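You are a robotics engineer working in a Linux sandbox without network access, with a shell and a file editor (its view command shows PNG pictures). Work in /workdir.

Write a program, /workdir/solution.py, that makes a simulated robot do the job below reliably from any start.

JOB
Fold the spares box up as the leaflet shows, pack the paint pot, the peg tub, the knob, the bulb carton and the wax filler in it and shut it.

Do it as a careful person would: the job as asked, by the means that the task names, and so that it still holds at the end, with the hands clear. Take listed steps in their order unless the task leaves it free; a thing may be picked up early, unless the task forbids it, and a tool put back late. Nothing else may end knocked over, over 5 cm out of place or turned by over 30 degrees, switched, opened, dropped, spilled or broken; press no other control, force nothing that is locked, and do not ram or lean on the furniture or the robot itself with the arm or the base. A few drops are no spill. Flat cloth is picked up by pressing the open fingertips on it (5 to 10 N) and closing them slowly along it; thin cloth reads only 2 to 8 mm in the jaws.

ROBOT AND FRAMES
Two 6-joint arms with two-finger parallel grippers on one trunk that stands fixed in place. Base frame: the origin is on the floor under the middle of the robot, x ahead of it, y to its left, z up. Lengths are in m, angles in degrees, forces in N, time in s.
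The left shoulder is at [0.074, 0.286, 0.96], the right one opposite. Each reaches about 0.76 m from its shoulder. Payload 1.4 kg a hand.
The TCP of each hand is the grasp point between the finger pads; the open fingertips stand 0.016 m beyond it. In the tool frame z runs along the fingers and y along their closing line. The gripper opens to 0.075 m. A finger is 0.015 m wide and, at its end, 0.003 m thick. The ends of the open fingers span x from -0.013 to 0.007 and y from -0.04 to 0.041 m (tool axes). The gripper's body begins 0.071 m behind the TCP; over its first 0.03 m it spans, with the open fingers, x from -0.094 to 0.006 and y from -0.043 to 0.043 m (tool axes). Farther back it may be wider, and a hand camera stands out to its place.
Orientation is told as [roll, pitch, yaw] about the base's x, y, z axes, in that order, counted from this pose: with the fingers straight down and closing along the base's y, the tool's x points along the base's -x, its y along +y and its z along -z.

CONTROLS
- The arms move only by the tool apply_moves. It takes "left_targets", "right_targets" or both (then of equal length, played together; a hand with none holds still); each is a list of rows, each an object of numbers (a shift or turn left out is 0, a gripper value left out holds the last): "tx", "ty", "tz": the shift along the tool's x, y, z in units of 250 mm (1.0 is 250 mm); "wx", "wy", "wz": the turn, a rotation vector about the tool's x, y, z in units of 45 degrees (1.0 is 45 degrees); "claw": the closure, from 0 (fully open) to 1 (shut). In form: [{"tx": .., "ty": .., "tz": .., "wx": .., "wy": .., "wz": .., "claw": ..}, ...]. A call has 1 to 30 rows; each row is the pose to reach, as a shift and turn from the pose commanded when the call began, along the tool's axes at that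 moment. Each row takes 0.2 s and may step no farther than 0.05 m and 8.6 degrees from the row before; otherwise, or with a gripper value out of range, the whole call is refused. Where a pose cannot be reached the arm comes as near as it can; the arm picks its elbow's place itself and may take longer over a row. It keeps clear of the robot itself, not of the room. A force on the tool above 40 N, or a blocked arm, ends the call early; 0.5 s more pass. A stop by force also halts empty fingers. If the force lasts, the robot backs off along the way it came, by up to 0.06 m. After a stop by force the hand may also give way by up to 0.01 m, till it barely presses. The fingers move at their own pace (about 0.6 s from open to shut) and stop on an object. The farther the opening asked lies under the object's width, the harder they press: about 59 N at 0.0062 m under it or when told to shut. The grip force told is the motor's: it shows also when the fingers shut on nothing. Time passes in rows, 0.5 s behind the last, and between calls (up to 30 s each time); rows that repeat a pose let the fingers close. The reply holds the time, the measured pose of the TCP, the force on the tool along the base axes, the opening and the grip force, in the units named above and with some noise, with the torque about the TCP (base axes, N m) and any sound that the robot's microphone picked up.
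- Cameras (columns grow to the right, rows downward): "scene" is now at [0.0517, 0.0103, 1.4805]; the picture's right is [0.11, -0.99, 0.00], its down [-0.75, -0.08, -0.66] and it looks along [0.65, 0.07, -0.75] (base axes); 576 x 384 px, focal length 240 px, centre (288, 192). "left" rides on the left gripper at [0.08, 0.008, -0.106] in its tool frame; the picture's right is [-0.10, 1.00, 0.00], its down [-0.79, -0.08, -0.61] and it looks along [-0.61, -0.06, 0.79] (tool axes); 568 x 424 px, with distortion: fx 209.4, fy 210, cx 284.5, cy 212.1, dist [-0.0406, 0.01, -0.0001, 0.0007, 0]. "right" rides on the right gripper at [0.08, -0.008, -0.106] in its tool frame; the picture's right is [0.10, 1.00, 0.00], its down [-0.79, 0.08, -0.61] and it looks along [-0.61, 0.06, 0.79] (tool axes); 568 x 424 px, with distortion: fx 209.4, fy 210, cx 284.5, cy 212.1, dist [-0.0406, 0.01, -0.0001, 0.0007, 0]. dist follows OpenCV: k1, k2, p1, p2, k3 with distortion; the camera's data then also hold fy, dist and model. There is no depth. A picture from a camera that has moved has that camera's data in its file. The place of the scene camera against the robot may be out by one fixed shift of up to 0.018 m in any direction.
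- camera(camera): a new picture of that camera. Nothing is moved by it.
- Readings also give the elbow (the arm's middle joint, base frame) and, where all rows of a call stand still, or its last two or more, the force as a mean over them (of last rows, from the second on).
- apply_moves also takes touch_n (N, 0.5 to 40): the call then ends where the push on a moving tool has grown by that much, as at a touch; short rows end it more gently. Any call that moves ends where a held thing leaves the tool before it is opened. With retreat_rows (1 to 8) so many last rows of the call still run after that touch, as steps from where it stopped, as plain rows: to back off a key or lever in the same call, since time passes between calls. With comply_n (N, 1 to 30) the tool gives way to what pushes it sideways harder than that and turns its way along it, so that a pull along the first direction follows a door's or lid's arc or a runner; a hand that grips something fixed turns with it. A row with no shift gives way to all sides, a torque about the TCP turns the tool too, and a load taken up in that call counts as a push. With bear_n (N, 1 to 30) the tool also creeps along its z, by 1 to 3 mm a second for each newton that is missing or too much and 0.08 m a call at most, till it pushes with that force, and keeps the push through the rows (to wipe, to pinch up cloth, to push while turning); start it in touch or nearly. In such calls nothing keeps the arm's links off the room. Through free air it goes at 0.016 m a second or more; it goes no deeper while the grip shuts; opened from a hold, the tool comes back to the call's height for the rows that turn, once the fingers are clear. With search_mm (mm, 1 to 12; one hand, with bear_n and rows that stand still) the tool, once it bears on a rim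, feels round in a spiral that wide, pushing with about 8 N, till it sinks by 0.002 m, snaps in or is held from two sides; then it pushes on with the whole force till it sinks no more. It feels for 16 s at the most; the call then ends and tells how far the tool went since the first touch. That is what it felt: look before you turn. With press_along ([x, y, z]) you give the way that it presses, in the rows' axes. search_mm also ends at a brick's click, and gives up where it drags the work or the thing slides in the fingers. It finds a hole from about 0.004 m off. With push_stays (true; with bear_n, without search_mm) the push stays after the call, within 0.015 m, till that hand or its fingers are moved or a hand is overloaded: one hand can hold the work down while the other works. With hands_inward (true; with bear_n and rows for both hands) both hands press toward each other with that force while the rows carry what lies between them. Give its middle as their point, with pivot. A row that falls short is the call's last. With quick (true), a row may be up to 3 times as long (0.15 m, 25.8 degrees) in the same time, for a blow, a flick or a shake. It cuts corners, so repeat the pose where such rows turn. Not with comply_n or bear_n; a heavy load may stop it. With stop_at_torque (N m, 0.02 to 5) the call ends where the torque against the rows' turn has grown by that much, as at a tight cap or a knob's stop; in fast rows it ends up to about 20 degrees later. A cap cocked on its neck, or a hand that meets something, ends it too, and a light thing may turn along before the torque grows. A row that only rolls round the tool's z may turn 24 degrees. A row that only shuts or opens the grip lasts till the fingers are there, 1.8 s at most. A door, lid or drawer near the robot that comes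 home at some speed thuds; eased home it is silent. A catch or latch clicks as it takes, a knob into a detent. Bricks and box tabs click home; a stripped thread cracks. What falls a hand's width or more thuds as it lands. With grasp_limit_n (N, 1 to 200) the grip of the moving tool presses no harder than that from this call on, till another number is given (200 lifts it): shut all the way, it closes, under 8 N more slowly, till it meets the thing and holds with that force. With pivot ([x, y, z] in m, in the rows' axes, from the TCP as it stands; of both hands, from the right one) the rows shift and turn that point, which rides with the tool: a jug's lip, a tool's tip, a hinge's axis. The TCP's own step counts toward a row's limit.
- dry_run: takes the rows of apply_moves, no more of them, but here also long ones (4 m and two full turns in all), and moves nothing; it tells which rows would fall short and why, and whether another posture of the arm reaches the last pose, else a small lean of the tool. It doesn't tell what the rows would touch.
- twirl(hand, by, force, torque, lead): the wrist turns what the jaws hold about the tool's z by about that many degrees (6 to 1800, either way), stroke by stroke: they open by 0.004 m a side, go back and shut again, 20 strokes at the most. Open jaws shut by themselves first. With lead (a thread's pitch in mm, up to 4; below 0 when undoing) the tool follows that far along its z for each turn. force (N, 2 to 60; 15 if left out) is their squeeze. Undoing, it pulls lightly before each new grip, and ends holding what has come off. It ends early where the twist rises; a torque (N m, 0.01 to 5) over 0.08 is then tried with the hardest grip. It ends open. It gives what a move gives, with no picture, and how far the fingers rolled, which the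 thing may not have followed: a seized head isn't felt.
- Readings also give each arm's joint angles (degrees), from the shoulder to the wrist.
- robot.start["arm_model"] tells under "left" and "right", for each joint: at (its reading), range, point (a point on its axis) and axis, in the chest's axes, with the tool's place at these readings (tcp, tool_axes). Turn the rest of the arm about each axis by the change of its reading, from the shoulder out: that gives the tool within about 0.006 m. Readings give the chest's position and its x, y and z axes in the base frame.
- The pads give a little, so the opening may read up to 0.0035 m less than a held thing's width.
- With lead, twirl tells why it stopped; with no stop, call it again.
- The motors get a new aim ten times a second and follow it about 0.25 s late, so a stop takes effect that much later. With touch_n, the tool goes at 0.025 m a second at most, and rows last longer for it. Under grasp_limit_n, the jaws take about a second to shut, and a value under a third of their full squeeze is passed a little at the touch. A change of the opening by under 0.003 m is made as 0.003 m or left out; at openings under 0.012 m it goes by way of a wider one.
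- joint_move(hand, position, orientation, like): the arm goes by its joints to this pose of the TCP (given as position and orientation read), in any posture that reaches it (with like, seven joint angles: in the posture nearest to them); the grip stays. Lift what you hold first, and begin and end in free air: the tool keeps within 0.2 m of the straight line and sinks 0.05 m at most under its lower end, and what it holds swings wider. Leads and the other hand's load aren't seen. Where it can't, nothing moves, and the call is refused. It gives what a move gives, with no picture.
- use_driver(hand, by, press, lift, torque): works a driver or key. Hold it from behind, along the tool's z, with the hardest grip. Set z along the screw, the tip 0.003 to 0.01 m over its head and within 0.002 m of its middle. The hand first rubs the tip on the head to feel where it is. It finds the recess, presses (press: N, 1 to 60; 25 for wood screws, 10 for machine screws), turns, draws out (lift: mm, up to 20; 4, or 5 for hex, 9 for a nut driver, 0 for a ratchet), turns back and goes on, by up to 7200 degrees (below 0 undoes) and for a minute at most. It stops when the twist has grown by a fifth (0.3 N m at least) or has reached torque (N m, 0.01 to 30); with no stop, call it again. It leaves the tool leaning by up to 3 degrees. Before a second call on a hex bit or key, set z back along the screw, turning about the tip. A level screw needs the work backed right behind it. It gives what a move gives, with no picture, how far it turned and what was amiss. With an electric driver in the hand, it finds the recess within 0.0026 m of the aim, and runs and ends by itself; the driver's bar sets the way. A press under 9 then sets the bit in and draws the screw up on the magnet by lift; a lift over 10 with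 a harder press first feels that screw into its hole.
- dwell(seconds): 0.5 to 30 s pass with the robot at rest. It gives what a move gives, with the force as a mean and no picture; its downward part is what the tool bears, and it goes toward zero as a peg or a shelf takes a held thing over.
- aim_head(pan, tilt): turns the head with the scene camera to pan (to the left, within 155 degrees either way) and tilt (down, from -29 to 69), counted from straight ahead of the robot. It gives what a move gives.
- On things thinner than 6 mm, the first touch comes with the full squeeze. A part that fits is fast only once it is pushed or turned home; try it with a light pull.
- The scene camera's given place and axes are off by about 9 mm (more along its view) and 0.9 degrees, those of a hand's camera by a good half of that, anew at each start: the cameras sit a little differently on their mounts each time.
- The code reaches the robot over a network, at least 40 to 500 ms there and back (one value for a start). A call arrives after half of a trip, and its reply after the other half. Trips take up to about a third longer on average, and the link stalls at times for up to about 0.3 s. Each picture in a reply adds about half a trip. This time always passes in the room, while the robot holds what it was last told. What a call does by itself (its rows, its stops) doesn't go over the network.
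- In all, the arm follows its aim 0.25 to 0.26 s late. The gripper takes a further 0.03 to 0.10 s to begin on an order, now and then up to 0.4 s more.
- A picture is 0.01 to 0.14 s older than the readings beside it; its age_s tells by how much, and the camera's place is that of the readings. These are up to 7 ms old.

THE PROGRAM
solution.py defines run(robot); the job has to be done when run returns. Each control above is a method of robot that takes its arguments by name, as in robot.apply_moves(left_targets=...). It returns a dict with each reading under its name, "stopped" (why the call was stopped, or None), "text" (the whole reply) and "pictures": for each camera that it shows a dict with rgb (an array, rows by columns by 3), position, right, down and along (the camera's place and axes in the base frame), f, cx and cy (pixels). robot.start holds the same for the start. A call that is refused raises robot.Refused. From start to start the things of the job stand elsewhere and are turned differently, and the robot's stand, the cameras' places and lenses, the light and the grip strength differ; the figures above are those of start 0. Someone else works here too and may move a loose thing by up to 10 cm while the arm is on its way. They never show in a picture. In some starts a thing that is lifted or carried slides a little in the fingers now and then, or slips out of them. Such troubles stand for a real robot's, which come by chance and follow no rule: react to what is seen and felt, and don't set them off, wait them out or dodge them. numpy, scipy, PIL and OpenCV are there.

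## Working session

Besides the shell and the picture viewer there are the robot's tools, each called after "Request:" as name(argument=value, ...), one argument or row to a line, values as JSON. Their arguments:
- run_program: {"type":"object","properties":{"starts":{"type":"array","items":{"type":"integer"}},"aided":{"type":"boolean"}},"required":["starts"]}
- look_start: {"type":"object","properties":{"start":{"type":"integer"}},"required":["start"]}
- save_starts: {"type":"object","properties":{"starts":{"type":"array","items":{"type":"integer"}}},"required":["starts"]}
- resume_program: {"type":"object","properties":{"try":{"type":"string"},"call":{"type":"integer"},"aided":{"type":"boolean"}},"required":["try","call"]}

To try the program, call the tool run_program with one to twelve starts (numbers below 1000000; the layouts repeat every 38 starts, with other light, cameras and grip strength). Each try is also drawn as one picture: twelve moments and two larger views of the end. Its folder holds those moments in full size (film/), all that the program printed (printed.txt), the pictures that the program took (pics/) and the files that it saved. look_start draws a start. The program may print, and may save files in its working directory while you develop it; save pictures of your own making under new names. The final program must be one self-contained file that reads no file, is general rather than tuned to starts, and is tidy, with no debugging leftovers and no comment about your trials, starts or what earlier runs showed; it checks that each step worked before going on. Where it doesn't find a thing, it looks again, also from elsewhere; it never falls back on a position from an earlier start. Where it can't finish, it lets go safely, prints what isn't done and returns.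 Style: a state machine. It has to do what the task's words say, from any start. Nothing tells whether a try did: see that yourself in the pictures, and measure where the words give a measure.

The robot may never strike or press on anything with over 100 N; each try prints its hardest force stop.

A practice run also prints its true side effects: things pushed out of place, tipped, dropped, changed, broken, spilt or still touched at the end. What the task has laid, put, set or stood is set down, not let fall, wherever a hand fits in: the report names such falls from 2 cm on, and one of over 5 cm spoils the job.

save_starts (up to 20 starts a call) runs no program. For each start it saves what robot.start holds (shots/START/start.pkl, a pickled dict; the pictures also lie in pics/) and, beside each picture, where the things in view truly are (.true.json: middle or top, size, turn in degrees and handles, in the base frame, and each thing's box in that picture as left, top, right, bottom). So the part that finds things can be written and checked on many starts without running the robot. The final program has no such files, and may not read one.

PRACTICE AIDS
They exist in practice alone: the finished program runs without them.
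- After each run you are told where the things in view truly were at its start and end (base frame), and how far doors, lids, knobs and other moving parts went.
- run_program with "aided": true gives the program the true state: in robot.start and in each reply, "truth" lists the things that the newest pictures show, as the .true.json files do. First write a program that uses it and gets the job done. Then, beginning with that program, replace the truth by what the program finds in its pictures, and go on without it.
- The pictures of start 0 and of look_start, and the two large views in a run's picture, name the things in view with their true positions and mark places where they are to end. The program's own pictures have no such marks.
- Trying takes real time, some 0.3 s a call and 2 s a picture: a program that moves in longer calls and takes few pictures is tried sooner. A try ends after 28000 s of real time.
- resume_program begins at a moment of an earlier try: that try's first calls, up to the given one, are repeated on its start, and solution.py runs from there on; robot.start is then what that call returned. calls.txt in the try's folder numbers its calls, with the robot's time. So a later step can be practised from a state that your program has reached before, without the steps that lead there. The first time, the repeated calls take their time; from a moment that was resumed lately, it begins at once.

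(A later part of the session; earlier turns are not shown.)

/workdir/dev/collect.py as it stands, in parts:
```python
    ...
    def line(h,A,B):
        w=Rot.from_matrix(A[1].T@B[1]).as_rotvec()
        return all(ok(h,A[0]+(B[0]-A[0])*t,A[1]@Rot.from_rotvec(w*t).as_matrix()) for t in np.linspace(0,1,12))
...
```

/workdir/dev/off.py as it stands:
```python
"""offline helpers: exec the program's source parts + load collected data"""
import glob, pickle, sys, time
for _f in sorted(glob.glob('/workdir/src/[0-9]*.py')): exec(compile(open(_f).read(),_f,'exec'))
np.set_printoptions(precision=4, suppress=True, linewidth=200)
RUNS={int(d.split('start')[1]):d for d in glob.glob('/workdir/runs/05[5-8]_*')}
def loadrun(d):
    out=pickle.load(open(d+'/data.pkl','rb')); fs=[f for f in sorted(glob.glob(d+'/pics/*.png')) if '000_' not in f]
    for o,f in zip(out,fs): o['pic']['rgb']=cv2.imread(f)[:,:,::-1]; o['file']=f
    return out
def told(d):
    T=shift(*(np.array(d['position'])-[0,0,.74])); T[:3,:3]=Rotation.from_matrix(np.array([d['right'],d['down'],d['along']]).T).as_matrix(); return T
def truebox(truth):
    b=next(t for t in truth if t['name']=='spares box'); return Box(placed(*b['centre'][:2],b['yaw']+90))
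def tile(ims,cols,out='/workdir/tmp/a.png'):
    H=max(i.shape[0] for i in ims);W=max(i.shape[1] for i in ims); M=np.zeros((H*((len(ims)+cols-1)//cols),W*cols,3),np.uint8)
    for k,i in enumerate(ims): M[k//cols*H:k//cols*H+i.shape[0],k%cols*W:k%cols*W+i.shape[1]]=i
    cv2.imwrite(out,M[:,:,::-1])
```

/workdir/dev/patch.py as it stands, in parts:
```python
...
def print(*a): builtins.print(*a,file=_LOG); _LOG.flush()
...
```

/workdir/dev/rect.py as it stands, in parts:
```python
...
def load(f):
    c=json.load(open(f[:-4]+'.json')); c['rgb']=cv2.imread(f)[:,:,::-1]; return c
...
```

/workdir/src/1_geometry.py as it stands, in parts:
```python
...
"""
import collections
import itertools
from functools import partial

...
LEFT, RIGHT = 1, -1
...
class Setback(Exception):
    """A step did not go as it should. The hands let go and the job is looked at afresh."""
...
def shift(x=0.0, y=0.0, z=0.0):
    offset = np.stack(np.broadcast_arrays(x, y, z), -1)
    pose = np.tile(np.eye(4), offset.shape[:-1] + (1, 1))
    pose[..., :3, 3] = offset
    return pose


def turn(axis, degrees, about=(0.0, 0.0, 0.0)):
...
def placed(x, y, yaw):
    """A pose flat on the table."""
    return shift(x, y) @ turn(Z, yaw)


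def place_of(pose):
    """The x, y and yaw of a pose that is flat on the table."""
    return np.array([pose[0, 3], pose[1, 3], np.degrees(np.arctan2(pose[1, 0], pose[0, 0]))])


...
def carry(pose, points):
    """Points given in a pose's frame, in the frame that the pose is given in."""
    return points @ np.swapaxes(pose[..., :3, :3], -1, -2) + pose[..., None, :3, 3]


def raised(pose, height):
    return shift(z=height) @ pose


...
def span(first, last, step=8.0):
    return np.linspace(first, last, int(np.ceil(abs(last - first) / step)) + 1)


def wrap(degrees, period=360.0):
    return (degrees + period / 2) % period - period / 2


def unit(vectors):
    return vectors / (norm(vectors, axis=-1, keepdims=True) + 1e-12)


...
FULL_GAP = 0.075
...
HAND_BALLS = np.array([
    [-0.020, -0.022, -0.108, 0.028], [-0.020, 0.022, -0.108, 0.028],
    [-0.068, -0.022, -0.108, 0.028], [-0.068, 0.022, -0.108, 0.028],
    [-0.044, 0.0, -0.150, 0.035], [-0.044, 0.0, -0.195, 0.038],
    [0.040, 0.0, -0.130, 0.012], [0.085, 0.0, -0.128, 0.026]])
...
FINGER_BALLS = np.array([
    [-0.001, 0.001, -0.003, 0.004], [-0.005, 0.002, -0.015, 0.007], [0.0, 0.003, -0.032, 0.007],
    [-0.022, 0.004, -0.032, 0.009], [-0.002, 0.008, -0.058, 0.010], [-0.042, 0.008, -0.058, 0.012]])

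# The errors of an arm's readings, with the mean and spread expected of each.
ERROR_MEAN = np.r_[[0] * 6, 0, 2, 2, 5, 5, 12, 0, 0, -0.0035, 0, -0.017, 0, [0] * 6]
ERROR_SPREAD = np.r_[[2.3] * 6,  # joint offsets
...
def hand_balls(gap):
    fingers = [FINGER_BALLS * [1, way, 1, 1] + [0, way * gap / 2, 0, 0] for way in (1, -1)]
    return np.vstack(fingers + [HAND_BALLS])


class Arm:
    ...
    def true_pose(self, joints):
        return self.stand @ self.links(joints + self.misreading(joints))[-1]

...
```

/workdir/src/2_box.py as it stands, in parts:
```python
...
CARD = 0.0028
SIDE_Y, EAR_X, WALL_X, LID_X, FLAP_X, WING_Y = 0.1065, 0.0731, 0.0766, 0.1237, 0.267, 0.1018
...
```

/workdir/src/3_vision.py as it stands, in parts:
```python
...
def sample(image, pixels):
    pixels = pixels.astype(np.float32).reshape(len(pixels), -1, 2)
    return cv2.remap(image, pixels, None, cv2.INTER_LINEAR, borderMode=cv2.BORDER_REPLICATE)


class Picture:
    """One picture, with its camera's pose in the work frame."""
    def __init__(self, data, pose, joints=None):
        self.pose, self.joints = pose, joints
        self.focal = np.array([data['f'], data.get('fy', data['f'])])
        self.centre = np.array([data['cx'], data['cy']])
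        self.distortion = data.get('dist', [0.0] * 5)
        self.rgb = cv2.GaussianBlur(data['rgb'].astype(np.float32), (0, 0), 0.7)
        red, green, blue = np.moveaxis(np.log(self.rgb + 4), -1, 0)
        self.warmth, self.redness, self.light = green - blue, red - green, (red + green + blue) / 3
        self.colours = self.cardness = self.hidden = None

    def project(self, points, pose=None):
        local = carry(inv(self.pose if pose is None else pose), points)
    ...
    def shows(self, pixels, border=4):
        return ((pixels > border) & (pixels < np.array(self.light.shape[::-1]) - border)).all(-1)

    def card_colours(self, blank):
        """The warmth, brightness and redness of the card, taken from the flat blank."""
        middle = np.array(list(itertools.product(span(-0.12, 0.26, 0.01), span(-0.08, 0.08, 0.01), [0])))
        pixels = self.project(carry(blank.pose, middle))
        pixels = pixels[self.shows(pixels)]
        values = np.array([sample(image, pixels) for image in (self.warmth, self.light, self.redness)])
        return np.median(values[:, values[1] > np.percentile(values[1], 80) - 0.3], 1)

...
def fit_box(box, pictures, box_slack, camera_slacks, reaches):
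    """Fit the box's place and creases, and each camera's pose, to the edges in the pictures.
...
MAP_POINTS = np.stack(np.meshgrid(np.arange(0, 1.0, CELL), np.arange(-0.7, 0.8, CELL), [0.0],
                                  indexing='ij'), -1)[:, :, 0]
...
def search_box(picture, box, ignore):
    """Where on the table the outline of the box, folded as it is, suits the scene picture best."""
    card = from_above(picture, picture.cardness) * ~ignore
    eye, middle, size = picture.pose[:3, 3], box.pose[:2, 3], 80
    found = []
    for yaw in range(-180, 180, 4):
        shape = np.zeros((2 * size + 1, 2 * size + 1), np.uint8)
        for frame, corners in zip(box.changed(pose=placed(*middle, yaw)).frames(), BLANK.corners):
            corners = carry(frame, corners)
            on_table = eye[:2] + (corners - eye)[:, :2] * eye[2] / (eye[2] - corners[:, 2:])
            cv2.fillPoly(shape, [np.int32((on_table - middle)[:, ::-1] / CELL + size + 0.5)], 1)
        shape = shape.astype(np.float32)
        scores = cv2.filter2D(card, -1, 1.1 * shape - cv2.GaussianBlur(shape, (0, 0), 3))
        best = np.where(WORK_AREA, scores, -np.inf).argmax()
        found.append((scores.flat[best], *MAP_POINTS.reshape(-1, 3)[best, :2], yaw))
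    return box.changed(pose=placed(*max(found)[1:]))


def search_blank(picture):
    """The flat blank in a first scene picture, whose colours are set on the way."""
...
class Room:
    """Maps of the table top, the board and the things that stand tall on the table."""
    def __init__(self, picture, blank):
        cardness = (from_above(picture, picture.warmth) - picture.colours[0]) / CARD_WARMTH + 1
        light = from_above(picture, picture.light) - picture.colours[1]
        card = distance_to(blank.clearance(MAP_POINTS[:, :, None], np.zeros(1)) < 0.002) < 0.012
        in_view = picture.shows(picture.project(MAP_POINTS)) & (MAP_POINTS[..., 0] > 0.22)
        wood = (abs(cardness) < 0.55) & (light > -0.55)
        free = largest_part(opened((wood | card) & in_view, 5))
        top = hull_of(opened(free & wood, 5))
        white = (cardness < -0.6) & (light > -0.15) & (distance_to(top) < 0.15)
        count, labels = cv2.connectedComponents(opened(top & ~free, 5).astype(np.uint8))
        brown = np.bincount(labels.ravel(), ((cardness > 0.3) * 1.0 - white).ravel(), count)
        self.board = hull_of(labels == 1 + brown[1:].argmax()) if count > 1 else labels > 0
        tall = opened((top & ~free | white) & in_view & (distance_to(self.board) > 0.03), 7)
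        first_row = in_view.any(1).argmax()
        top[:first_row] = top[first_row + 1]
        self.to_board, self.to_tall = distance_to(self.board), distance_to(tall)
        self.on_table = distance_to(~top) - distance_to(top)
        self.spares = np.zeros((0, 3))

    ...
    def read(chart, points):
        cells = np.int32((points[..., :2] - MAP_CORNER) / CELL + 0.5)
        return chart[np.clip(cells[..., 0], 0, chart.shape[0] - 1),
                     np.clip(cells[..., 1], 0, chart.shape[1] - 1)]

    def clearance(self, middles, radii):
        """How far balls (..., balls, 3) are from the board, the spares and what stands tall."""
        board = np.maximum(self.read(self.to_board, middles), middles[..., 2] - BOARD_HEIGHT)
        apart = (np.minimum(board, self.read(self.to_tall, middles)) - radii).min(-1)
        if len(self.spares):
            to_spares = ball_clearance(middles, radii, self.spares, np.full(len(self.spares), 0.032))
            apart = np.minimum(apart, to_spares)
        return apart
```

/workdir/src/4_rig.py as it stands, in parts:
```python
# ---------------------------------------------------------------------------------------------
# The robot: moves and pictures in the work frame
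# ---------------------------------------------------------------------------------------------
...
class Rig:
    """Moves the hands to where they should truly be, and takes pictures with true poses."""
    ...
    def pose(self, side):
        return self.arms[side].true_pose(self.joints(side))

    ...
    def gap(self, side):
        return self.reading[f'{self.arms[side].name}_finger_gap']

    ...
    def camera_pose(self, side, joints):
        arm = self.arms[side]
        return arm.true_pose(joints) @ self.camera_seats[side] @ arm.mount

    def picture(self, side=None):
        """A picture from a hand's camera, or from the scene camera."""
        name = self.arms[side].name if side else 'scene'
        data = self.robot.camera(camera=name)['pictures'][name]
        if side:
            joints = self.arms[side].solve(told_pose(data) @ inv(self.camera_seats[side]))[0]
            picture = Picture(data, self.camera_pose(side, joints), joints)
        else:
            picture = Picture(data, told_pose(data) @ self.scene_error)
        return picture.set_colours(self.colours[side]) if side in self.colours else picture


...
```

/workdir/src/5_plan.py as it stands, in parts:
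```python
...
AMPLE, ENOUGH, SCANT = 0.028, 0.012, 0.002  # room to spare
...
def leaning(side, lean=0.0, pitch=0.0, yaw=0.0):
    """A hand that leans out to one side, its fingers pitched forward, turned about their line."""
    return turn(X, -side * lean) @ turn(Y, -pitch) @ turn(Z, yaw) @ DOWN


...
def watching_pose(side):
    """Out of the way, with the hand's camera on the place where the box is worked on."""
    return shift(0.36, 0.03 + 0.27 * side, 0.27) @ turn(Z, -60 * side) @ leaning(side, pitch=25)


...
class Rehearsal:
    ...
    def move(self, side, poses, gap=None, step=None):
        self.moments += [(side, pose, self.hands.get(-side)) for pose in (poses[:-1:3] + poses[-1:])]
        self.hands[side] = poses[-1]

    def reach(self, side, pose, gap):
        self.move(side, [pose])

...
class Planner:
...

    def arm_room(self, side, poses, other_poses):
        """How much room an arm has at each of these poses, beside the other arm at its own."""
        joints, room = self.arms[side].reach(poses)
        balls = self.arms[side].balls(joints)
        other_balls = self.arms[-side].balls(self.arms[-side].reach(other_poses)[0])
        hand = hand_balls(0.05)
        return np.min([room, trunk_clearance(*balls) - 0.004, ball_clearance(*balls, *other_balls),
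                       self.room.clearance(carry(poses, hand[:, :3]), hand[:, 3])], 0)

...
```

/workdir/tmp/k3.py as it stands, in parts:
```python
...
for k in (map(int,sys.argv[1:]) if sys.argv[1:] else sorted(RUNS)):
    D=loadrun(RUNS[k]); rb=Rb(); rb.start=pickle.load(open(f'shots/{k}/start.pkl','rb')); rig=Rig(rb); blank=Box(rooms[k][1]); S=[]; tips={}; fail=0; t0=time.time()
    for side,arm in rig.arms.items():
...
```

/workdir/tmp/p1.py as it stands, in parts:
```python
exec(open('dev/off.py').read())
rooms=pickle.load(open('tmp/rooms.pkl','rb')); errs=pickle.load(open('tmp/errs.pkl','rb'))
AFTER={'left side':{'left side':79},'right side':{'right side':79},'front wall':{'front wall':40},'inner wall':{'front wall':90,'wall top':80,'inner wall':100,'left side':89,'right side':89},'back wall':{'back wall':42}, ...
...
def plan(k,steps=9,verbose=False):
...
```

View /workdir/tmp/a.png

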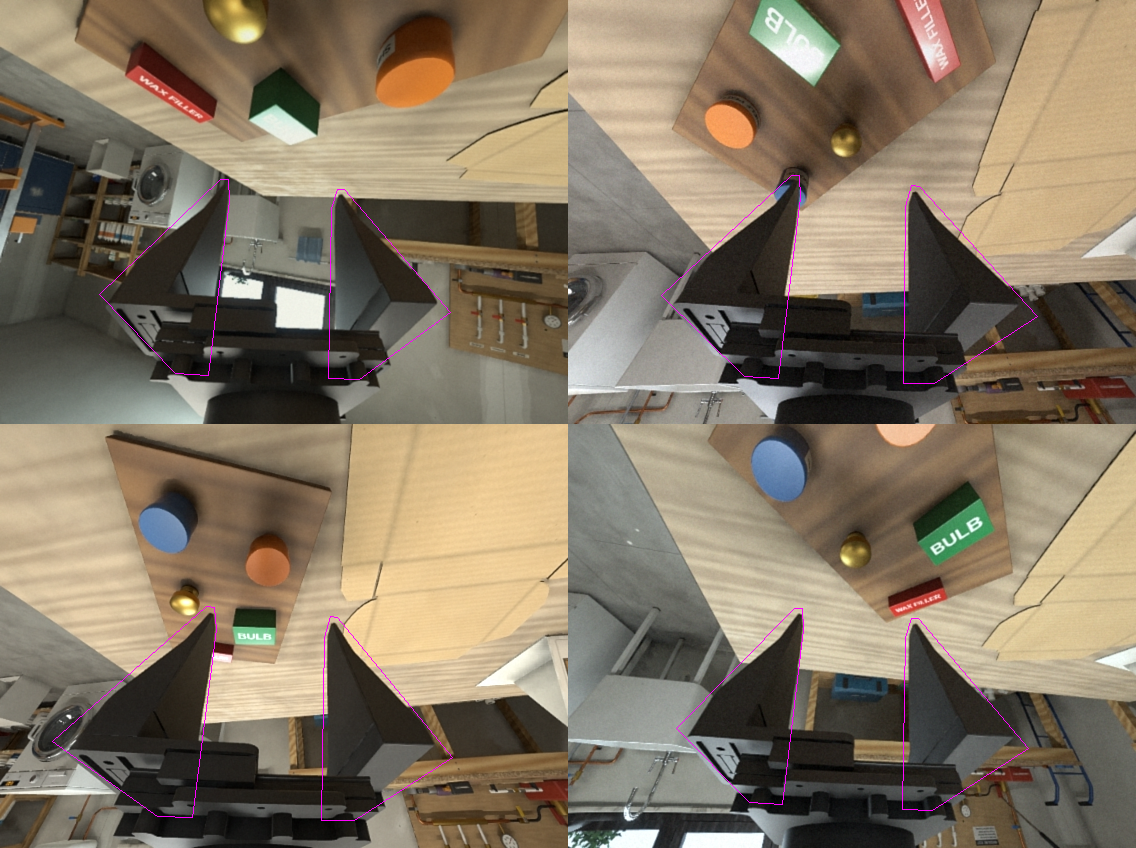

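```bash
cd /workdir; cat > src/3b_spares.py <<'E'
# ---------------------------------------------------------------------------------------------
# The spares
# ---------------------------------------------------------------------------------------------

class Spare:
    """A spare's shape, the grip that it stands, its place in the box and its colour.

    Its frame is the middle of its underside, with x along its length. Each border (a, b, c) of
    its colour asks for a * redness + b * warmth > c, both counted from those of the card.
    """

    def __init__(self, squeeze, slot, borders, rings=None, size=None):
        self.squeeze, self.slot, self.borders, self.round = squeeze, slot, borders, bool(rings)
        if rings:
            self.hull = np.array([(radius * cos, radius * sin, height) for radius, height in rings
                                  for cos, sin in map(cos_sin, range(0, 360, 30))])
        else:
            self.hull = size * np.array(list(itertools.product((-0.5, 0, 0.5), (-0.5, 0.5), (0, 1))))
        self.length, self.width, self.height = np.ptp(self.hull, axis=0)

    def clearance(self, pose, middles, radii):
        """How far balls (..., balls, 3) are from the spare at this pose."""
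        local = carry(inv(pose), middles)
        corner = self.round * self.width / 2
        beside = abs(local[..., :2]) - [self.length / 2 - corner, self.width / 2 - corner]
        beside = np.maximum(norm(np.maximum(beside, 0), axis=-1) - corner, 0)
        return (np.hypot(beside, np.maximum(local[..., 2] - self.height, 0)) - radii).min(-1)

    def coloured(self, picture):
        """For each pixel, from 0 to 1, whether it has the spare's colour."""
        red, warm = picture.redness - picture.colours[2], picture.warmth - picture.colours[0]
        inside = np.min([(a * red + b * warm - c) / np.hypot(a, b) for a, b, c in self.borders], 0)
        lit = np.clip((picture.light - picture.colours[1] + 1.8) / 0.6, 0.3, 1)
        return (np.clip(0.5 + inside / 0.04, 0, 1) * lit * ~picture.fingers).astype(np.float32)

    def evidence(self, picture, pose):
        """For each pixel: 1 if it has the spare's colour, -1 if one from round about the spare."""
        own = self.coloured(picture)
        inner, outer = (picture.silhouette(carry(pose, self.hull + grown * np.sign(self.hull) * [1, 1, 0]))
                        for grown in (0.012, 0.035))
        bins = tuple(np.int32(np.clip(image / 0.015 + 50, 0, 149))
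                     for image in (picture.redness, picture.warmth))
        around = outer & ~inner & ~picture.fingers & (own < 0.2)
        counts = np.zeros((150, 150), np.float32)
        np.add.at(counts, (bins[0][around], bins[1][around]), 1 / max(around.sum(), 1))
        usual = np.clip(cv2.GaussianBlur(counts, (0, 0), 1.3)[bins] / 0.0015, 0, 1)
        return ((own + (1 - own) * (0.5 - 1.5 * usual)) * ~picture.fingers).astype(np.float32)

    def search(self, pictures, floors, where):
        """The likeliest pose on a part of the map, given the heights of what it may stand on."""
        chart = 0
        for picture in pictures:
            pixels = picture.project(MAP_POINTS + (floors + 0.75 * self.height)[..., None] * Z)
            chart = chart + sample(self.coloured(picture), pixels) * picture.shows(pixels)
        chart = cv2.GaussianBlur(chart, (0, 0), 2) - 0.8 * cv2.GaussianBlur(chart, (0, 0), 7)
        best = np.where(where, chart, -np.inf).argmax()
        return shift(*MAP_POINTS.reshape(-1, 3)[best, :2], floors.flat[best])

    def fit(self, pictures, pose):
        """The pose near this one that suits the pictures, and how much of it has its colour."""
        def totals(images):
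            return [np.cumsum(image, 1, dtype=np.float32) for image in images]

        def shares(row_sums, place):
            points = carry(raised(placed(*place), pose[2, 3]), self.hull)
            return np.array([picture.sum_over(sums, points)
                             for picture, sums in zip(pictures, row_sums)]) / areas

        def misfit(place):
            return -np.average(shares(evidence, place), weights=np.sqrt(areas))

        place, areas = place_of(pose), 1.0
        areas = np.maximum(shares(totals(np.ones(picture.light.shape) for picture in pictures), place), 1)
        for _ in range(2):
            near = raised(placed(*place), pose[2, 3])
            evidence = totals(self.evidence(picture, near) for picture in pictures)
            start = min((place + [0, 0, yaw] for yaw in range(0, 180, 15)), key=misfit)
            simplex = start + np.vstack([np.zeros(3), np.diag([0.005, 0.005, 10])])
            place = minimize(misfit, start, method='Nelder-Mead',
                             options=dict(initial_simplex=simplex, xatol=0.3, fatol=2e-4)).x
        own = shares(totals(self.coloured(picture) for picture in pictures), place)
        return raised(placed(*place), pose[2, 3]), own.max()


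SPARES = {
    'paint pot': Spare(25, (0.043, 0.055), [(0, -1, 0.38), (-1, 0, 0.2)],
                       rings=[(0.018, 0), (0.018, 0.036)]),
    'peg tub': Spare(20, (0.015, -0.006), [(1, 1, 0.15), (1, -0.2, 0.03), (-0.6, 1, -0.08)],
                     rings=[(0.021, 0), (0.021, 0.027)]),
    'knob': Spare(25, (0.048, -0.06), [(-1.3, 1, 0.06), (1, 0.4, -0.22)],
                  rings=[(0.008, 0), (0.015, 0.017), (0.015, 0.022), (0.008, 0.028)]),
    'bulb carton': Spare(10, (-0.016, 0.055), [(-1, -0.2, 0.25), (0.3, 1, -0.36)],
                         size=(0.052, 0.034, 0.032)),
    'wax filler': Spare(12, (-0.011, -0.06), [(1, -1, 0.27), (1, 0, 0.0)],
                        size=(0.068, 0.022, 0.02))}


E
python3 - <<'E'
import re
p='/workdir/src/3_vision.py'; s=open(p).read()
s=s.replace("""        self.colours = self.cardness = self.hidden = None
""","""        self.colours = self.cardness = self.hidden = None
        self.fingers = np.zeros(self.light.shape, bool)
""")
s=s.replace("""    def card_colours(self, blank):""","""    def silhouette(self, points):
        \"\"\"The pixels that a convex body covers.\"\"\"
        corners = cv2.convexHull(np.int32(np.clip(self.project(points), -2000, 2000)))
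        return cv2.fillConvexPoly(np.zeros(self.light.shape, np.uint8), corners, 1) > 0

    def sum_over(self, row_sums, points):
        \"\"\"The sum of an image over a convex body's silhouette, from the sums along its rows.\"\"\"
        corners = cv2.convexHull(self.project(points).astype(np.float32))[:, 0]
        sides = np.roll(corners, -1, 0) - corners
        along = corners[:, None] + sides[:, None] * (np.arange(8)[:, None] + 0.5) / 8 - [0.5, 0]
        return sample(row_sums, along).mean(1) @ sides[:, 1]

    def card_colours(self, blank):""")
open(p,'w').write(s)
p='/workdir/src/4_rig.py'; s=open(p).read()
s=s.replace("""            picture = Picture(data, self.camera_pose(side, joints), joints)
""","""            picture = Picture(data, self.camera_pose(side, joints), joints)
            for way in (1, -1):
                finger = (FINGER_HULL + Y * self.gap(side) / 2) * [1, way, 1]
                picture.fingers |= picture.silhouette(carry(self.arms[side].true_pose(joints), finger))
""")
open(p,'w').write(s)
p='/workdir/src/1_geometry.py'; s=open(p).read()
s=s.replace("""
# The errors of an arm's readings""","""FINGER_HULL = np.array([
    [0.007, 0, 0.002], [-0.01, 0, 0.002], [0.007, 0.005, 0.002], [-0.01, 0.005, 0.002],
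    [0.009, -0.001, -0.085], [0.009, 0.026, -0.085], [-0.08, 0, -0.085], [-0.08, 0.02, -0.085]])

# The errors of an arm's readings""")
open(p,'w').write(s)
E
cat > tmp/i4.py <<'E'
exec(open('dev/off.py').read())
rooms=pickle.load(open('tmp/rooms.pkl','rb')); errs=pickle.load(open('tmp/errs.pkl','rb'))
class Rb:
    def camera(s,camera): return {'pictures':{camera:s.pic}}
R={n:[] for n in SPARES}; H={n:[] for n in SPARES}; ims=[]; NEG={n:[] for n in SPARES}
for k in sorted(RUNS):
    D=loadrun(RUNS[k]); o=D[0]; pic=Picture(o['pic'],told(o['pic'])); b=search_blank(pic)
    b2,poses,inf=fit_box(b,[pic],np.r_[.02,.02,4,[1e-3]*14],[(.012,.015)],(.02,.02,.01,.006,.003,.003)); pic.pose=poses[0]
    T={t['name']:t for oo in D[1::-1] for t in oo['truth']}; G=b2.pose@inv(truebox(list(T.values())).pose)
    floors=rooms[k][0]['board']*.012; table=(rooms[k][0]['on_table']>0.0)&(rooms[k][0]['to_tall']>.01)|(rooms[k][0]['to_board']<.02); table&=MAP_POINTS[...,0]>.21
    def err(P,t):
        c=carry(G,np.array([t['centre']])-[0,0,.74])[0]; return [*(1e3*(P[:2,3]-c[:2])),wrap(place_of(P)[2]-t['yaw']-place_of(G)[2],180)*(not SPARES[t['name']].round)]
    for n,S in SPARES.items():
        P,sc=S.fit([pic],S.search([pic],floors,table)); R[n].append([k,*err(P,T[n]),sc])
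        NEG[n].append(S.fit([pic],S.search([pic],floors,table&(norm(MAP_POINTS[...,:2]-P[:2,3],axis=-1)>.07)))[1])
    rb=Rb(); rb.start=pickle.load(open(f'shots/{k}/start.pkl','rb')); rig=Rig(rb)
    for s in (1,-1): rig.arms[s].__dict__=errs[k][s]
    hs=[o for o in D if o['cam']=='right']; rb.pic=hs[0]['pic']; p=rig.picture(RIGHT); rig.colours[RIGHT]=p.card_colours(b2)
    if k in (1,8,14): continue
    for o in hs[-2:]:
        rb.pic=o['pic']; p=rig.picture(RIGHT); TT={t['name']:t for t in o['truth']}
        for n,S in SPARES.items():
            if n not in TT: continue
            c=carry(G,np.array([TT[n]['centre']])-[0,0,.74])[0]; d=unit(c-p.pose[:3,3])
            if not p.shows(p.project(c[None]),40)[0] or norm(c-rig.arms[RIGHT].true_pose(p.joints)[:3,3])>.15 or d[2]>-.55: continue
            P,sc=S.fit([p],S.search([p],floors,norm(MAP_POINTS[...,:2]-c[:2],axis=-1)<.12)); H[n].append([k,*err(P,TT[n]),sc])
            if norm(H[n][-1][1:3])>7 or sc<.4:
                im=o['pic']['rgb'].copy(); cv2.polylines(im,[cv2.convexHull(np.int32(p.project(carry(P,S.hull))))],True,(255,0,255),1); u,v=np.int32(p.project(c[None])[0]); v=max(v,50)
                ev=np.uint8(np.clip(S.evidence(p,P)*127+128,0,255))[...,None].repeat(3,2); im=np.ascontiguousarray(np.hstack([im[v-50:v+50,u-50:u+50],ev[v-50:v+50,u-50:u+50]])[::-1,::-1])
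                cv2.putText(im,'%d %d %d'%tuple(H[n][-1][:3]),(0,10),0,.4,(255,255,255)); ims.append(im)
for X_ in (R,H):
  for n in SPARES:
    a=np.array(X_[n]); print(n,len(a),'mean',a[:,1:].mean(0).round(1),'sd',a[:,1:].std(0).round(1),'max',abs(a[:,1:4]).max(0).round(0),'minscore',np.sort(a[:,4])[:4].round(2),np.sort(NEG[n])[-3:].round(2))
tile(ims,6)
E
time OMP_NUM_THREADS=1 python3 tmp/i4.py
```

```text
paint pot 38 mean [ 6.8 -4.2  0.   0.6] sd [4.3 2.4 0.  0.1] max [16. 11.  0.] minscore [0.46 0.47 0.48 0.49] [0.29 0.34 0.37]
peg tub 38 mean [12.4 13.6  0.   0.9] sd [ 55.2 100.8   0.    0.1] max [348. 627.   0.] minscore [0.5  0.75 0.78 0.81] [0.84 0.85 0.86]
knob 38 mean [ 1.8 -3.   0.   0.9] sd [2.2 1.4 0.  0.1] max [6. 7. 0.] minscore [0.63 0.77 0.8  0.84] [0.36 0.46 0.85]
bulb carton 38 mean [ 3.9 -3.4  0.7  0.8] sd [2.8 1.9 7.9 0.1] max [ 9.  8. 17.] minscore [0.64 0.66 0.68 0.68] [0.03 0.18 0.4 ]
wax filler 38 mean [ 2.7 -3.5 -0.6  1. ] sd [3.6 2.  3.2 0.1] max [13.  8.  8.] minscore [0.72 0.81 0.81 0.83] [0.02 0.02 0.07]
paint pot 29 mean [3.  1.  0.  0.6] sd [7.8 4.2 0.  0.2] max [21. 13.  0.] minscore [0.05 0.27 0.4  0.46] [0.29 0.34 0.37]
peg tub 49 mean [1.3 1.  0.  0.8] sd [6.8 3.1 0.  0.1] max [24.  8.  0.] minscore [0.35 0.39 0.47 0.48] [0.84 0.85 0.86]
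knob 51 mean [7.  1.4 0.  0.9] sd [31.6 14.6  0.   0.1] max [115.  66.   0.] minscore [0.23 0.38 0.64 0.65] [0.36 0.46 0.85]
bulb carton 53 mean [-0.2  0.2  0.   0.7] sd [4.7 3.4 2.6 0.1] max [18. 13. 10.] minscore [0.39 0.41 0.43 0.44] [0.03 0.18 0.4 ]
wax filler 28 mean [-3.9  1.5 -2.2  1. ] sd [17.3  3.6  9.5  0.4] max [68. 14. 45.] minscore [0.5  0.54 0.62 0.71] [0.02 0.02 0.07]
real	0m58.549s
user	0m57.359s
sys	0m0.525s
```

View /workdir/tmp/a.png

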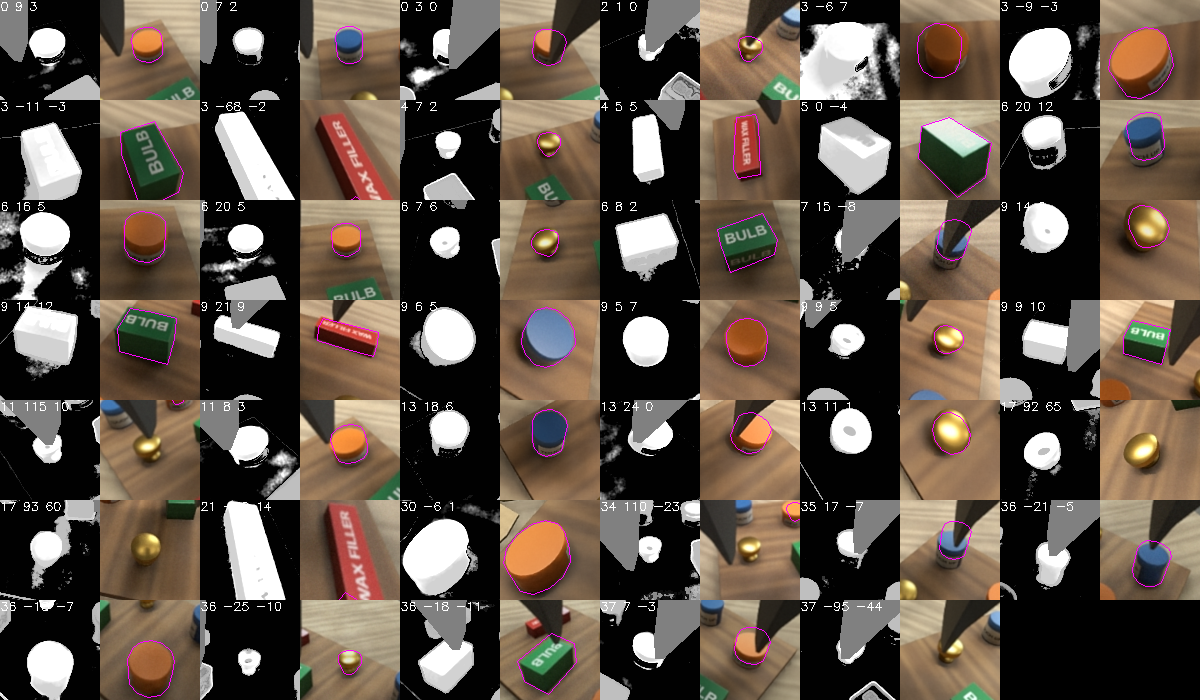

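```bash
cd /workdir; cat > tmp/i5.py <<'E'
exec(open('dev/off.py').read())
rooms=pickle.load(open('tmp/rooms.pkl','rb')); errs=pickle.load(open('tmp/errs.pkl','rb'))
class Rb:
    def camera(s,camera): return {'pictures':{camera:s.pic}}
C={n:[] for n in list(SPARES)+['bg']}; DATA=[]
for k in sorted(RUNS):
    D=loadrun(RUNS[k]); o=D[0]; pic=Picture(o['pic'],told(o['pic'])); b=search_blank(pic)
    b2,poses,inf=fit_box(b,[pic],np.r_[.02,.02,4,[1e-3]*14],[(.012,.015)],(.02,.02,.01,.006,.003,.003)); pic.pose=poses[0]
    T={t['name']:t for oo in D[1::-1] for t in oo['truth']}; G=b2.pose@inv(truebox(list(T.values())).pose)
    TP={n:G@shift(*T[n]['centre'][:2],.012)@turn(Z,T[n]['yaw']) for n in SPARES}
    rb=Rb(); rb.start=pickle.load(open(f'shots/{k}/start.pkl','rb')); rig=Rig(rb)
    for s in (1,-1): rig.arms[s].__dict__=errs[k][s]
    hs=[o for o in D if o['cam']=='right']; rb.pic=hs[0]['pic']; p=rig.picture(RIGHT); rig.colours[RIGHT]=p.card_colours(b2); ps=[(pic,D[0]['pic'])]
    if k not in (1,8,14):
        for o in hs[-2:]: rb.pic=o['pic']; ps.append((rig.picture(RIGHT),o['pic']))
    DATA.append((k,TP,[(dict(d),p.pose,p.colours,p.fingers) for p,d in ps]))
    for p,_ in ps:
        used=p.fingers.copy()
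        for n,S in SPARES.items():
            c=TP[n][:3,3]; 
            if not p.shows(p.project(c[None]),30)[0] or (c-p.pose[:3,3])@p.pose[:3,2]<.05: continue
            P,sc=S.fit([p],TP[n]); m=p.silhouette(carry(P,S.hull*[.6,.6,.3]+[0,0,.6*S.height]))&~p.fingers; used|=p.silhouette(carry(P,S.hull*[1.5,1.5,1.2]))
            v=np.c_[p.redness[m]-p.colours[2],p.warmth[m]-p.colours[0]]
            if len(v): C[n].append(v[np.random.randint(len(v),size=40)])
        px=p.project(MAP_POINTS[(rooms[k][0]['to_board']<.06)]); px=np.int32(px[p.shows(px)]); px=px[~used[px[:,1],px[:,0]]]
        if len(px): px=px[np.random.randint(len(px),size=200)]; C['bg'].append(np.c_[p.redness[px[:,1],px[:,0]]-p.colours[2],p.warmth[px[:,1],px[:,0]]-p.colours[0]])
pickle.dump(DATA,open('tmp/items.pkl','wb'))
im=np.full((800,800,3),255,np.uint8)
for n,col in zip(list(C)[::-1],[(120,120,120),(255,0,0),(0,160,0),(200,200,0),(255,120,0),(0,0,255)]):
    for r,w in np.vstack(C[n]): cv2.circle(im,(int(400+r*330),int(450-w*330)),0,col,-1)
for t in np.arange(-1,1.1,.5): cv2.line(im,(int(400+t*330),0),(int(400+t*330),800),(200,200,200)); cv2.line(im,(0,int(450-t*330)),(800,int(450-t*330)),(200,200,200))
tile([im],1)
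E
OMP_NUM_THREADS=1 python3 tmp/i5.py
```

```text
(no output)
```

View /workdir/tmp/a.png

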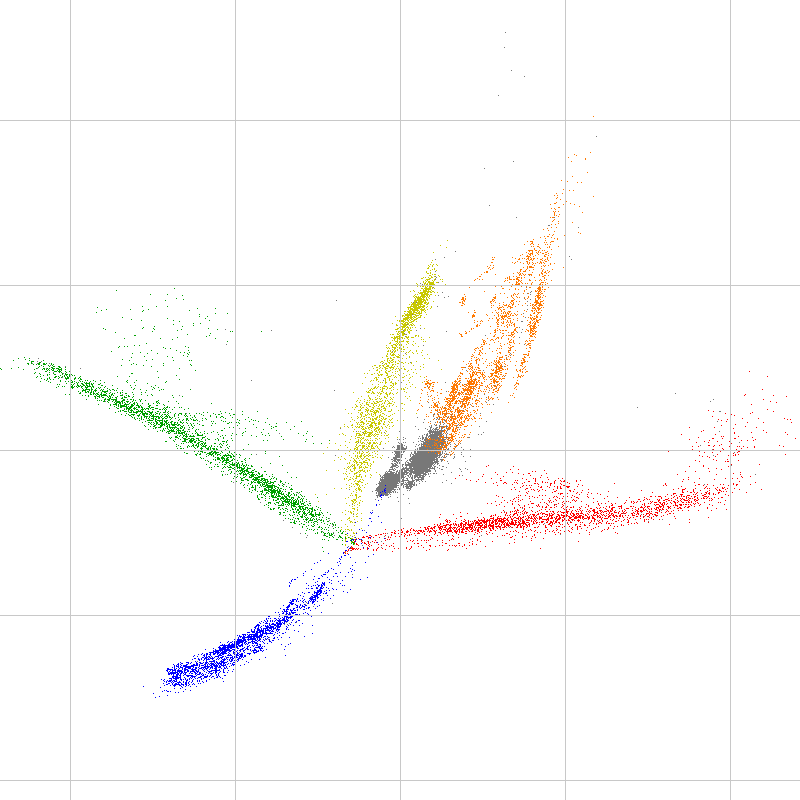

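```bash
cd /workdir; python3 - <<'E'
p='/workdir/src/3b_spares.py'; s=open(p).read()
a=s.index("    def search(self"); b=s.index("SPARES = {")
s=s[:a]+'''    def search(self, pictures, floors, weights):
        """The likeliest pose, given maps of what the spare may stand on and of where to expect it."""
        chart = 0
        for picture in pictures:
            pixels = picture.project(MAP_POINTS + (floors + 0.75 * self.height)[..., None] * Z)
            chart = chart + sample(self.coloured(picture), pixels) * picture.shows(pixels)
        chart = cv2.GaussianBlur(chart, (0, 0), 2) - 0.8 * cv2.GaussianBlur(chart, (0, 0), 7)
        best = (chart * weights).argmax()
        return shift(*MAP_POINTS.reshape(-1, 3)[best, :2], floors.flat[best])

    def fit(self, pictures, pose, rise=0.0):
        """The pose that suits the pictures, up to `rise` above or below this one, and how much
        of the spare's top has its colour there. The top counts twice: labels are lower down."""
        def totals(images):
            return [np.cumsum(image, 1, dtype=np.float32) for image in images]

        def pose_at(place):
            return raised(placed(*place[:3]), pose[2, 3] + rise * np.tanh(place[3]))

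        def shares(row_sums, place, hull):
            points = carry(pose_at(place), hull)
            return np.array([picture.sum_over(sums, points)
                             for picture, sums in zip(pictures, row_sums)]) / areas

        def misfit(place):
            both = shares(evidence, place, self.hull) + shares(evidence, place, top)
            return 0.03 * place[3] ** 2 - np.average(both, weights=np.sqrt(areas))

        top = np.maximum(self.hull, [-1, -1, 0.65 * self.height])
        whole = totals(np.ones(picture.light.shape) for picture in pictures)
        place, areas = np.r_[place_of(pose), 0.0], 1.0
        areas = np.maximum(shares(whole, place, top), 1)
        for _ in range(2):
            evidence = totals(self.evidence(picture, pose_at(place)) for picture in pictures)
            start = min((place + [0, 0, yaw, 0] for yaw in range(0, 180, 15)), key=misfit)
            simplex = start + np.vstack([np.zeros(4), np.diag([0.005, 0.005, 10, 0.3])])
            place = minimize(misfit, start, method='Nelder-Mead',
                             options=dict(initial_simplex=simplex, xatol=0.3, fatol=3e-4)).x
        own = totals(self.coloured(picture) for picture in pictures)
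        return pose_at(place), shares(own, place, top).max()

    def hold(self, pitch, lean):
        """A hand's pose on the spare, its open fingertips just clear of what the spare stands on."""
        pose = leaning(LEFT, lean, pitch) @ shift(0.003, 0, 0.01)
        corners = np.array(list(itertools.product((0.007, -0.01), (self.gap / 2, -self.gap / 2), [0])))
        return raised(pose, 0.2 * self.height + 0.001 - carry(pose, corners)[:, 2].min())


'''+s[b:]
s=s.replace("""np.ptp(self.hull, axis=0)
""","""np.ptp(self.hull, axis=0)
        self.gap = min(FULL_GAP, self.width + 0.038)
""").replace("(-1.3, 1, 0.06)","(-2.75, 1, 0.15)")
open(p,'w').write(s)

p='/workdir/src/3_vision.py'; s=open(p).read()
s=s.replace("self.spares = np.zeros((0, 3))","self.spares = {}  # the poses of those that are not in the box")
a=s.index("        if len(self.spares):")
s=s[:a]+'''        for name, pose in self.spares.items():
            apart = np.minimum(apart, SPARES[name].clearance(pose, middles, radii))
        return apart


'''
open(p,'w').write(s)
E
cat > src/5b_packplan.py <<'E'
# ---------------------------------------------------------------------------------------------
# Planning the packing
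# ---------------------------------------------------------------------------------------------

HOLDS = list(itertools.product((10, 0, 20, -15, 30, 38, 45, 52), (0, 10, -10)))  # pitch and lean
HEADINGS = np.arange(-180, 180, 15.0)
OVER_WALL = 0.075  # how high a spare's underside is carried
INSIDE = np.array([[-0.048, -0.088], [0.066, 0.088]])  # what the lid's flap and wings leave free
Transfer = collections.namedtuple('Transfer', 'worth room side heading hold goal')


def in_box(box, points):
    return (abs(carry(inv(box.pose), points)[..., :2]) < [WALL_X, SIDE_Y]).all(-1)


def reach_into_box(do, side, pitch, heading):
    """What packing asks of the box's place: a hand gets to each spare's slot."""
    for spare in SPARES.values():
        pose = shift(*spare.slot) @ turn(Z, heading * spare.round) @ spare.hold(pitch, 0)
        do.move(side, [raised(pose, OVER_WALL), pose])


class PackPlan:
    """How one spare gets from where it stands into the box, or else to a handier spot."""

    def __init__(self, planner, box, packed, name):
        self.planner, self.box, self.spare = planner, box, SPARES[name]
        self.start = planner.room.spares[name]
        self.room = copy.copy(planner.room)
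        self.room.spares = ({other: pose for other, pose in planner.room.spares.items() if other != name}
                            | {other: box.pose @ pose for other, pose in packed.items()})
        self.holds = np.array([self.spare.hold(*hold) for hold in HOLDS])
        self.hold_costs = abs(np.array(HOLDS) - [10, 0]) @ [1e-4, 4e-4]

    def hand_room(self, side, poses, gap):
        """The room of a hand that comes down to each pose; fingers need less than the rest."""
        room = self.planner.arms[side].reach(np.stack([poses, raised(poses, OVER_WALL)]))[1].min(0)
        alive, hand = room > 0, hand_balls(gap)
        middles, radii = carry(poses[alive], hand[:, :3]), hand[:, 3]
        fingers = np.arange(len(hand)) < 2 * len(FINGER_BALLS)
        middles[..., fingers, 2] = np.maximum(middles[..., fingers, 2], 0.018) + 0.004
        body = self.planner.arm_room(side, poses[alive], watching_pose(-side), HAND_BALLS)
        off_table = (middles[..., 2] - radii)[..., ~fingers].min(-1)
        radii = radii - 0.008 * fingers
        room[alive] = np.min([room[alive], body, off_table, self.box.clearance(middles, radii),
                              self.room.clearance(middles, radii)], 0)
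        return np.minimum(room, AMPLE - 0.008)

    def slots(self):
        """Free poses in the box, the nearest to the spare's own slot first, and their costs."""
        spare = self.spare
        offsets = np.array(list(itertools.product(span(-0.1, 0.1, 0.01), span(-0.16, 0.16, 0.02), (0, 90))))
        costs = abs(offsets) @ [0.1, 0.1, 5e-5 + spare.round]
        poses = raised(placed(*(offsets + [*spare.slot, 0]).T), CARD)
        hull = carry(poses, spare.hull)
        free = ((hull[..., :2] > INSIDE[0]) & (hull[..., :2] < INSIDE[1])).all((-1, -2))
        for name, pose in self.room.spares.items():
            free &= SPARES[name].clearance(pose, carry(self.box.pose, hull), 0) > 0.006
        order = np.flatnonzero(free)[costs[free].argsort()]
        order = np.r_[order[:1], order[1::1 + len(order) // 10]]
        return self.box.pose @ poses[order], costs[order]

    def spots(self, side):
        """Free poses on the table from which this arm can pack, and their costs."""
        points = MAP_POINTS[54:130:6, ::6].reshape(-1, 3)
        free = np.minimum(Room.read(self.room.on_table, points) - 0.02, Room.read(self.room.to_board, points))
        for things in (self.room, self.box):
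            free = np.minimum(free, things.clearance(points[:, None] + 0.03 * Z, np.zeros(1)) * 1.6)
        far = norm(points - self.planner.arms[side].foot * [1, 1, 0], axis=1)
        costs = 0.15 * np.maximum(abs(far - 0.37) - 0.05, 0) + 0.01 * norm(points - self.start[:3, 3], axis=1)
        costs[(free < 0.047) | (self.box.clearance(points[:, None], np.zeros(1)) < 0.06)] = 1
        order = costs.argsort()[:16:2]
        return shift(*points[order].T), costs[order]

    def best(self, side, goals, costs, headings):
        """The best transfer by this arm to one of these poses, turned by one of these headings."""
        askew = abs(wrap(HEADINGS, 180)) * (not self.spare.round)
        picks = self.hand_room(side, self.start @ turn(Z, HEADINGS)[:, None] @ self.holds, self.spare.gap)
        pick_worth = picks - np.where(askew > 46, 1, 2e-4 * askew)[:, None]
        pick_worth += 0.01 * self.planner.arms[side].reach(self.start @ turn(Z, HEADINGS) @ self.holds[0])[1][:, None]
        holds = np.argsort(self.hold_costs - pick_worth.max(0))[:8]
        goals = (goals[:, None] @ turn(Z, headings)).reshape(-1, 4, 4)
        lays = self.hand_room(side, goals[:, None] @ self.holds[holds], self.spare.width + 0.012)
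        lay_worth = lays - np.repeat(costs, len(headings))[:, None]
        lay_worth += 0.01 * self.planner.arms[side].reach(goals @ self.holds[0])[1][:, None]
        plans = []
        for column, hold in enumerate(holds):
            pick, lay = pick_worth[:, hold].argmax(), lay_worth[:, column].argmax()
            room = min(picks[pick, hold], lays[lay, column])
            worth = pick_worth[pick, hold] + lay_worth[lay, column] + room - self.hold_costs[hold]
            plans.append(Transfer(worth, room, side, HEADINGS[pick], self.holds[hold], goals[lay]))
        return max(plans, key=lambda plan: plan.worth)

    def into_box(self, side):
        slots = self.slots()
        if not len(slots[0]):
            raise Setback('there is no room left in the box')
        return self.best(side, *slots, HEADINGS if self.spare.round else np.array([0.0, 180.0]))

    def nearer(self, side, packer):
        return self.best(side, *self.spots(packer), HEADINGS)


def next_transfer(planner, box, packed, packer):
    """The spare to move next and how: straight into the box if any can go there with ease."""
    names = sorted(planner.room.spares, key=lambda name: norm(
        planner.room.spares[name][:2, 3] - planner.arms[packer].foot[:2]))
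    plans, options = {name: PackPlan(planner, box, packed, name) for name in names}, []
    for direct in (True, False):
        for name, side in itertools.product(names, (packer, -packer)):
            transfer = plans[name].into_box(side) if direct else plans[name].nearer(side, packer)
            if direct or norm((transfer.goal - plans[name].start)[:2, 3]) > 0.08:
                options.append((name, transfer))
                if transfer.room > ENOUGH and transfer.worth > 2.5 * ENOUGH:
                    return options[-1]
    return max(options, key=lambda option: option[1].worth)


E
python3 - <<'E'
p='/workdir/src/5_plan.py'; s=open(p).read()
s=s.replace('''def arm_room(self, side, poses, other_poses):''','''def arm_room(self, side, poses, other_poses, hand=hand_balls(0.05)):''').replace("""        hand = hand_balls(0.05)
        return np.min([room""","""        return np.min([room""")
open(p,'w').write(s)
p='/workdir/src/1_geometry.py'; s=open(p).read()
s=s.replace("import collections\n","import collections\nimport copy\n")
open(p,'w').write(s)
E
cat tmp/k2.py
```

```text
exec(open('dev/off.py').read())
ims=[]; rooms={}
for k in sorted(RUNS):
    D=loadrun(RUNS[k]); o=D[0]; t0=time.time()
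    pic=Picture(o['pic'],told(o['pic'])); b=search_blank(pic); t1=time.time()
    b2,poses,inf=fit_box(b,[pic],np.r_[.02,.02,4,[1e-3]*14],[(.012,.015)],(.02,.02,.01,.006,.003,.003)); pic.pose=poses[0]; t2=time.time()
    ag=agreement(b2,[pic],poses).sum(1); room=Room(pic,b2)
    tb=truebox([t for o in D for t in o['truth']]); G=b2.pose@inv(tb.pose)
    T={t['name']:t for o in D for t in o['truth']}
    room.spares=carry(G,np.array([T[n]['centre'] for n in ('paint pot','peg tub','knob','bulb carton','wax filler')])-[0,0,.74]); rooms[k]=(room.__dict__,b2.pose)
    print(k,((place_of(b2.pose)-place_of(tb.pose))*[1e3,1e3,1]).round().astype(int),'%.2f'%(ag[0]/ag[1]),'%.3f'%(room.board.sum()*CELL**2),end=' | ' if k%4<3 else '\n')
    im=from_above(pic,pic.rgb).astype('u1'); 
    for m,c in ((room.board,(255,0,0)),(room.to_tall==0,(0,0,255)),(room.on_table>0,(0,255,0))): cv2.drawContours(im,cv2.findContours(m.astype('u1'),cv2.RETR_LIST,cv2.CHAIN_APPROX_NONE)[0],-1,c,1)
    ims.append(cv2.resize(im[::-1,::-1],None,fx=.85,fy=.85,interpolation=cv2.INTER_AREA))
print(t1-t0,t2-t1); tile(ims,7); pickle.dump(rooms,open('tmp/rooms.pkl','wb'))
```

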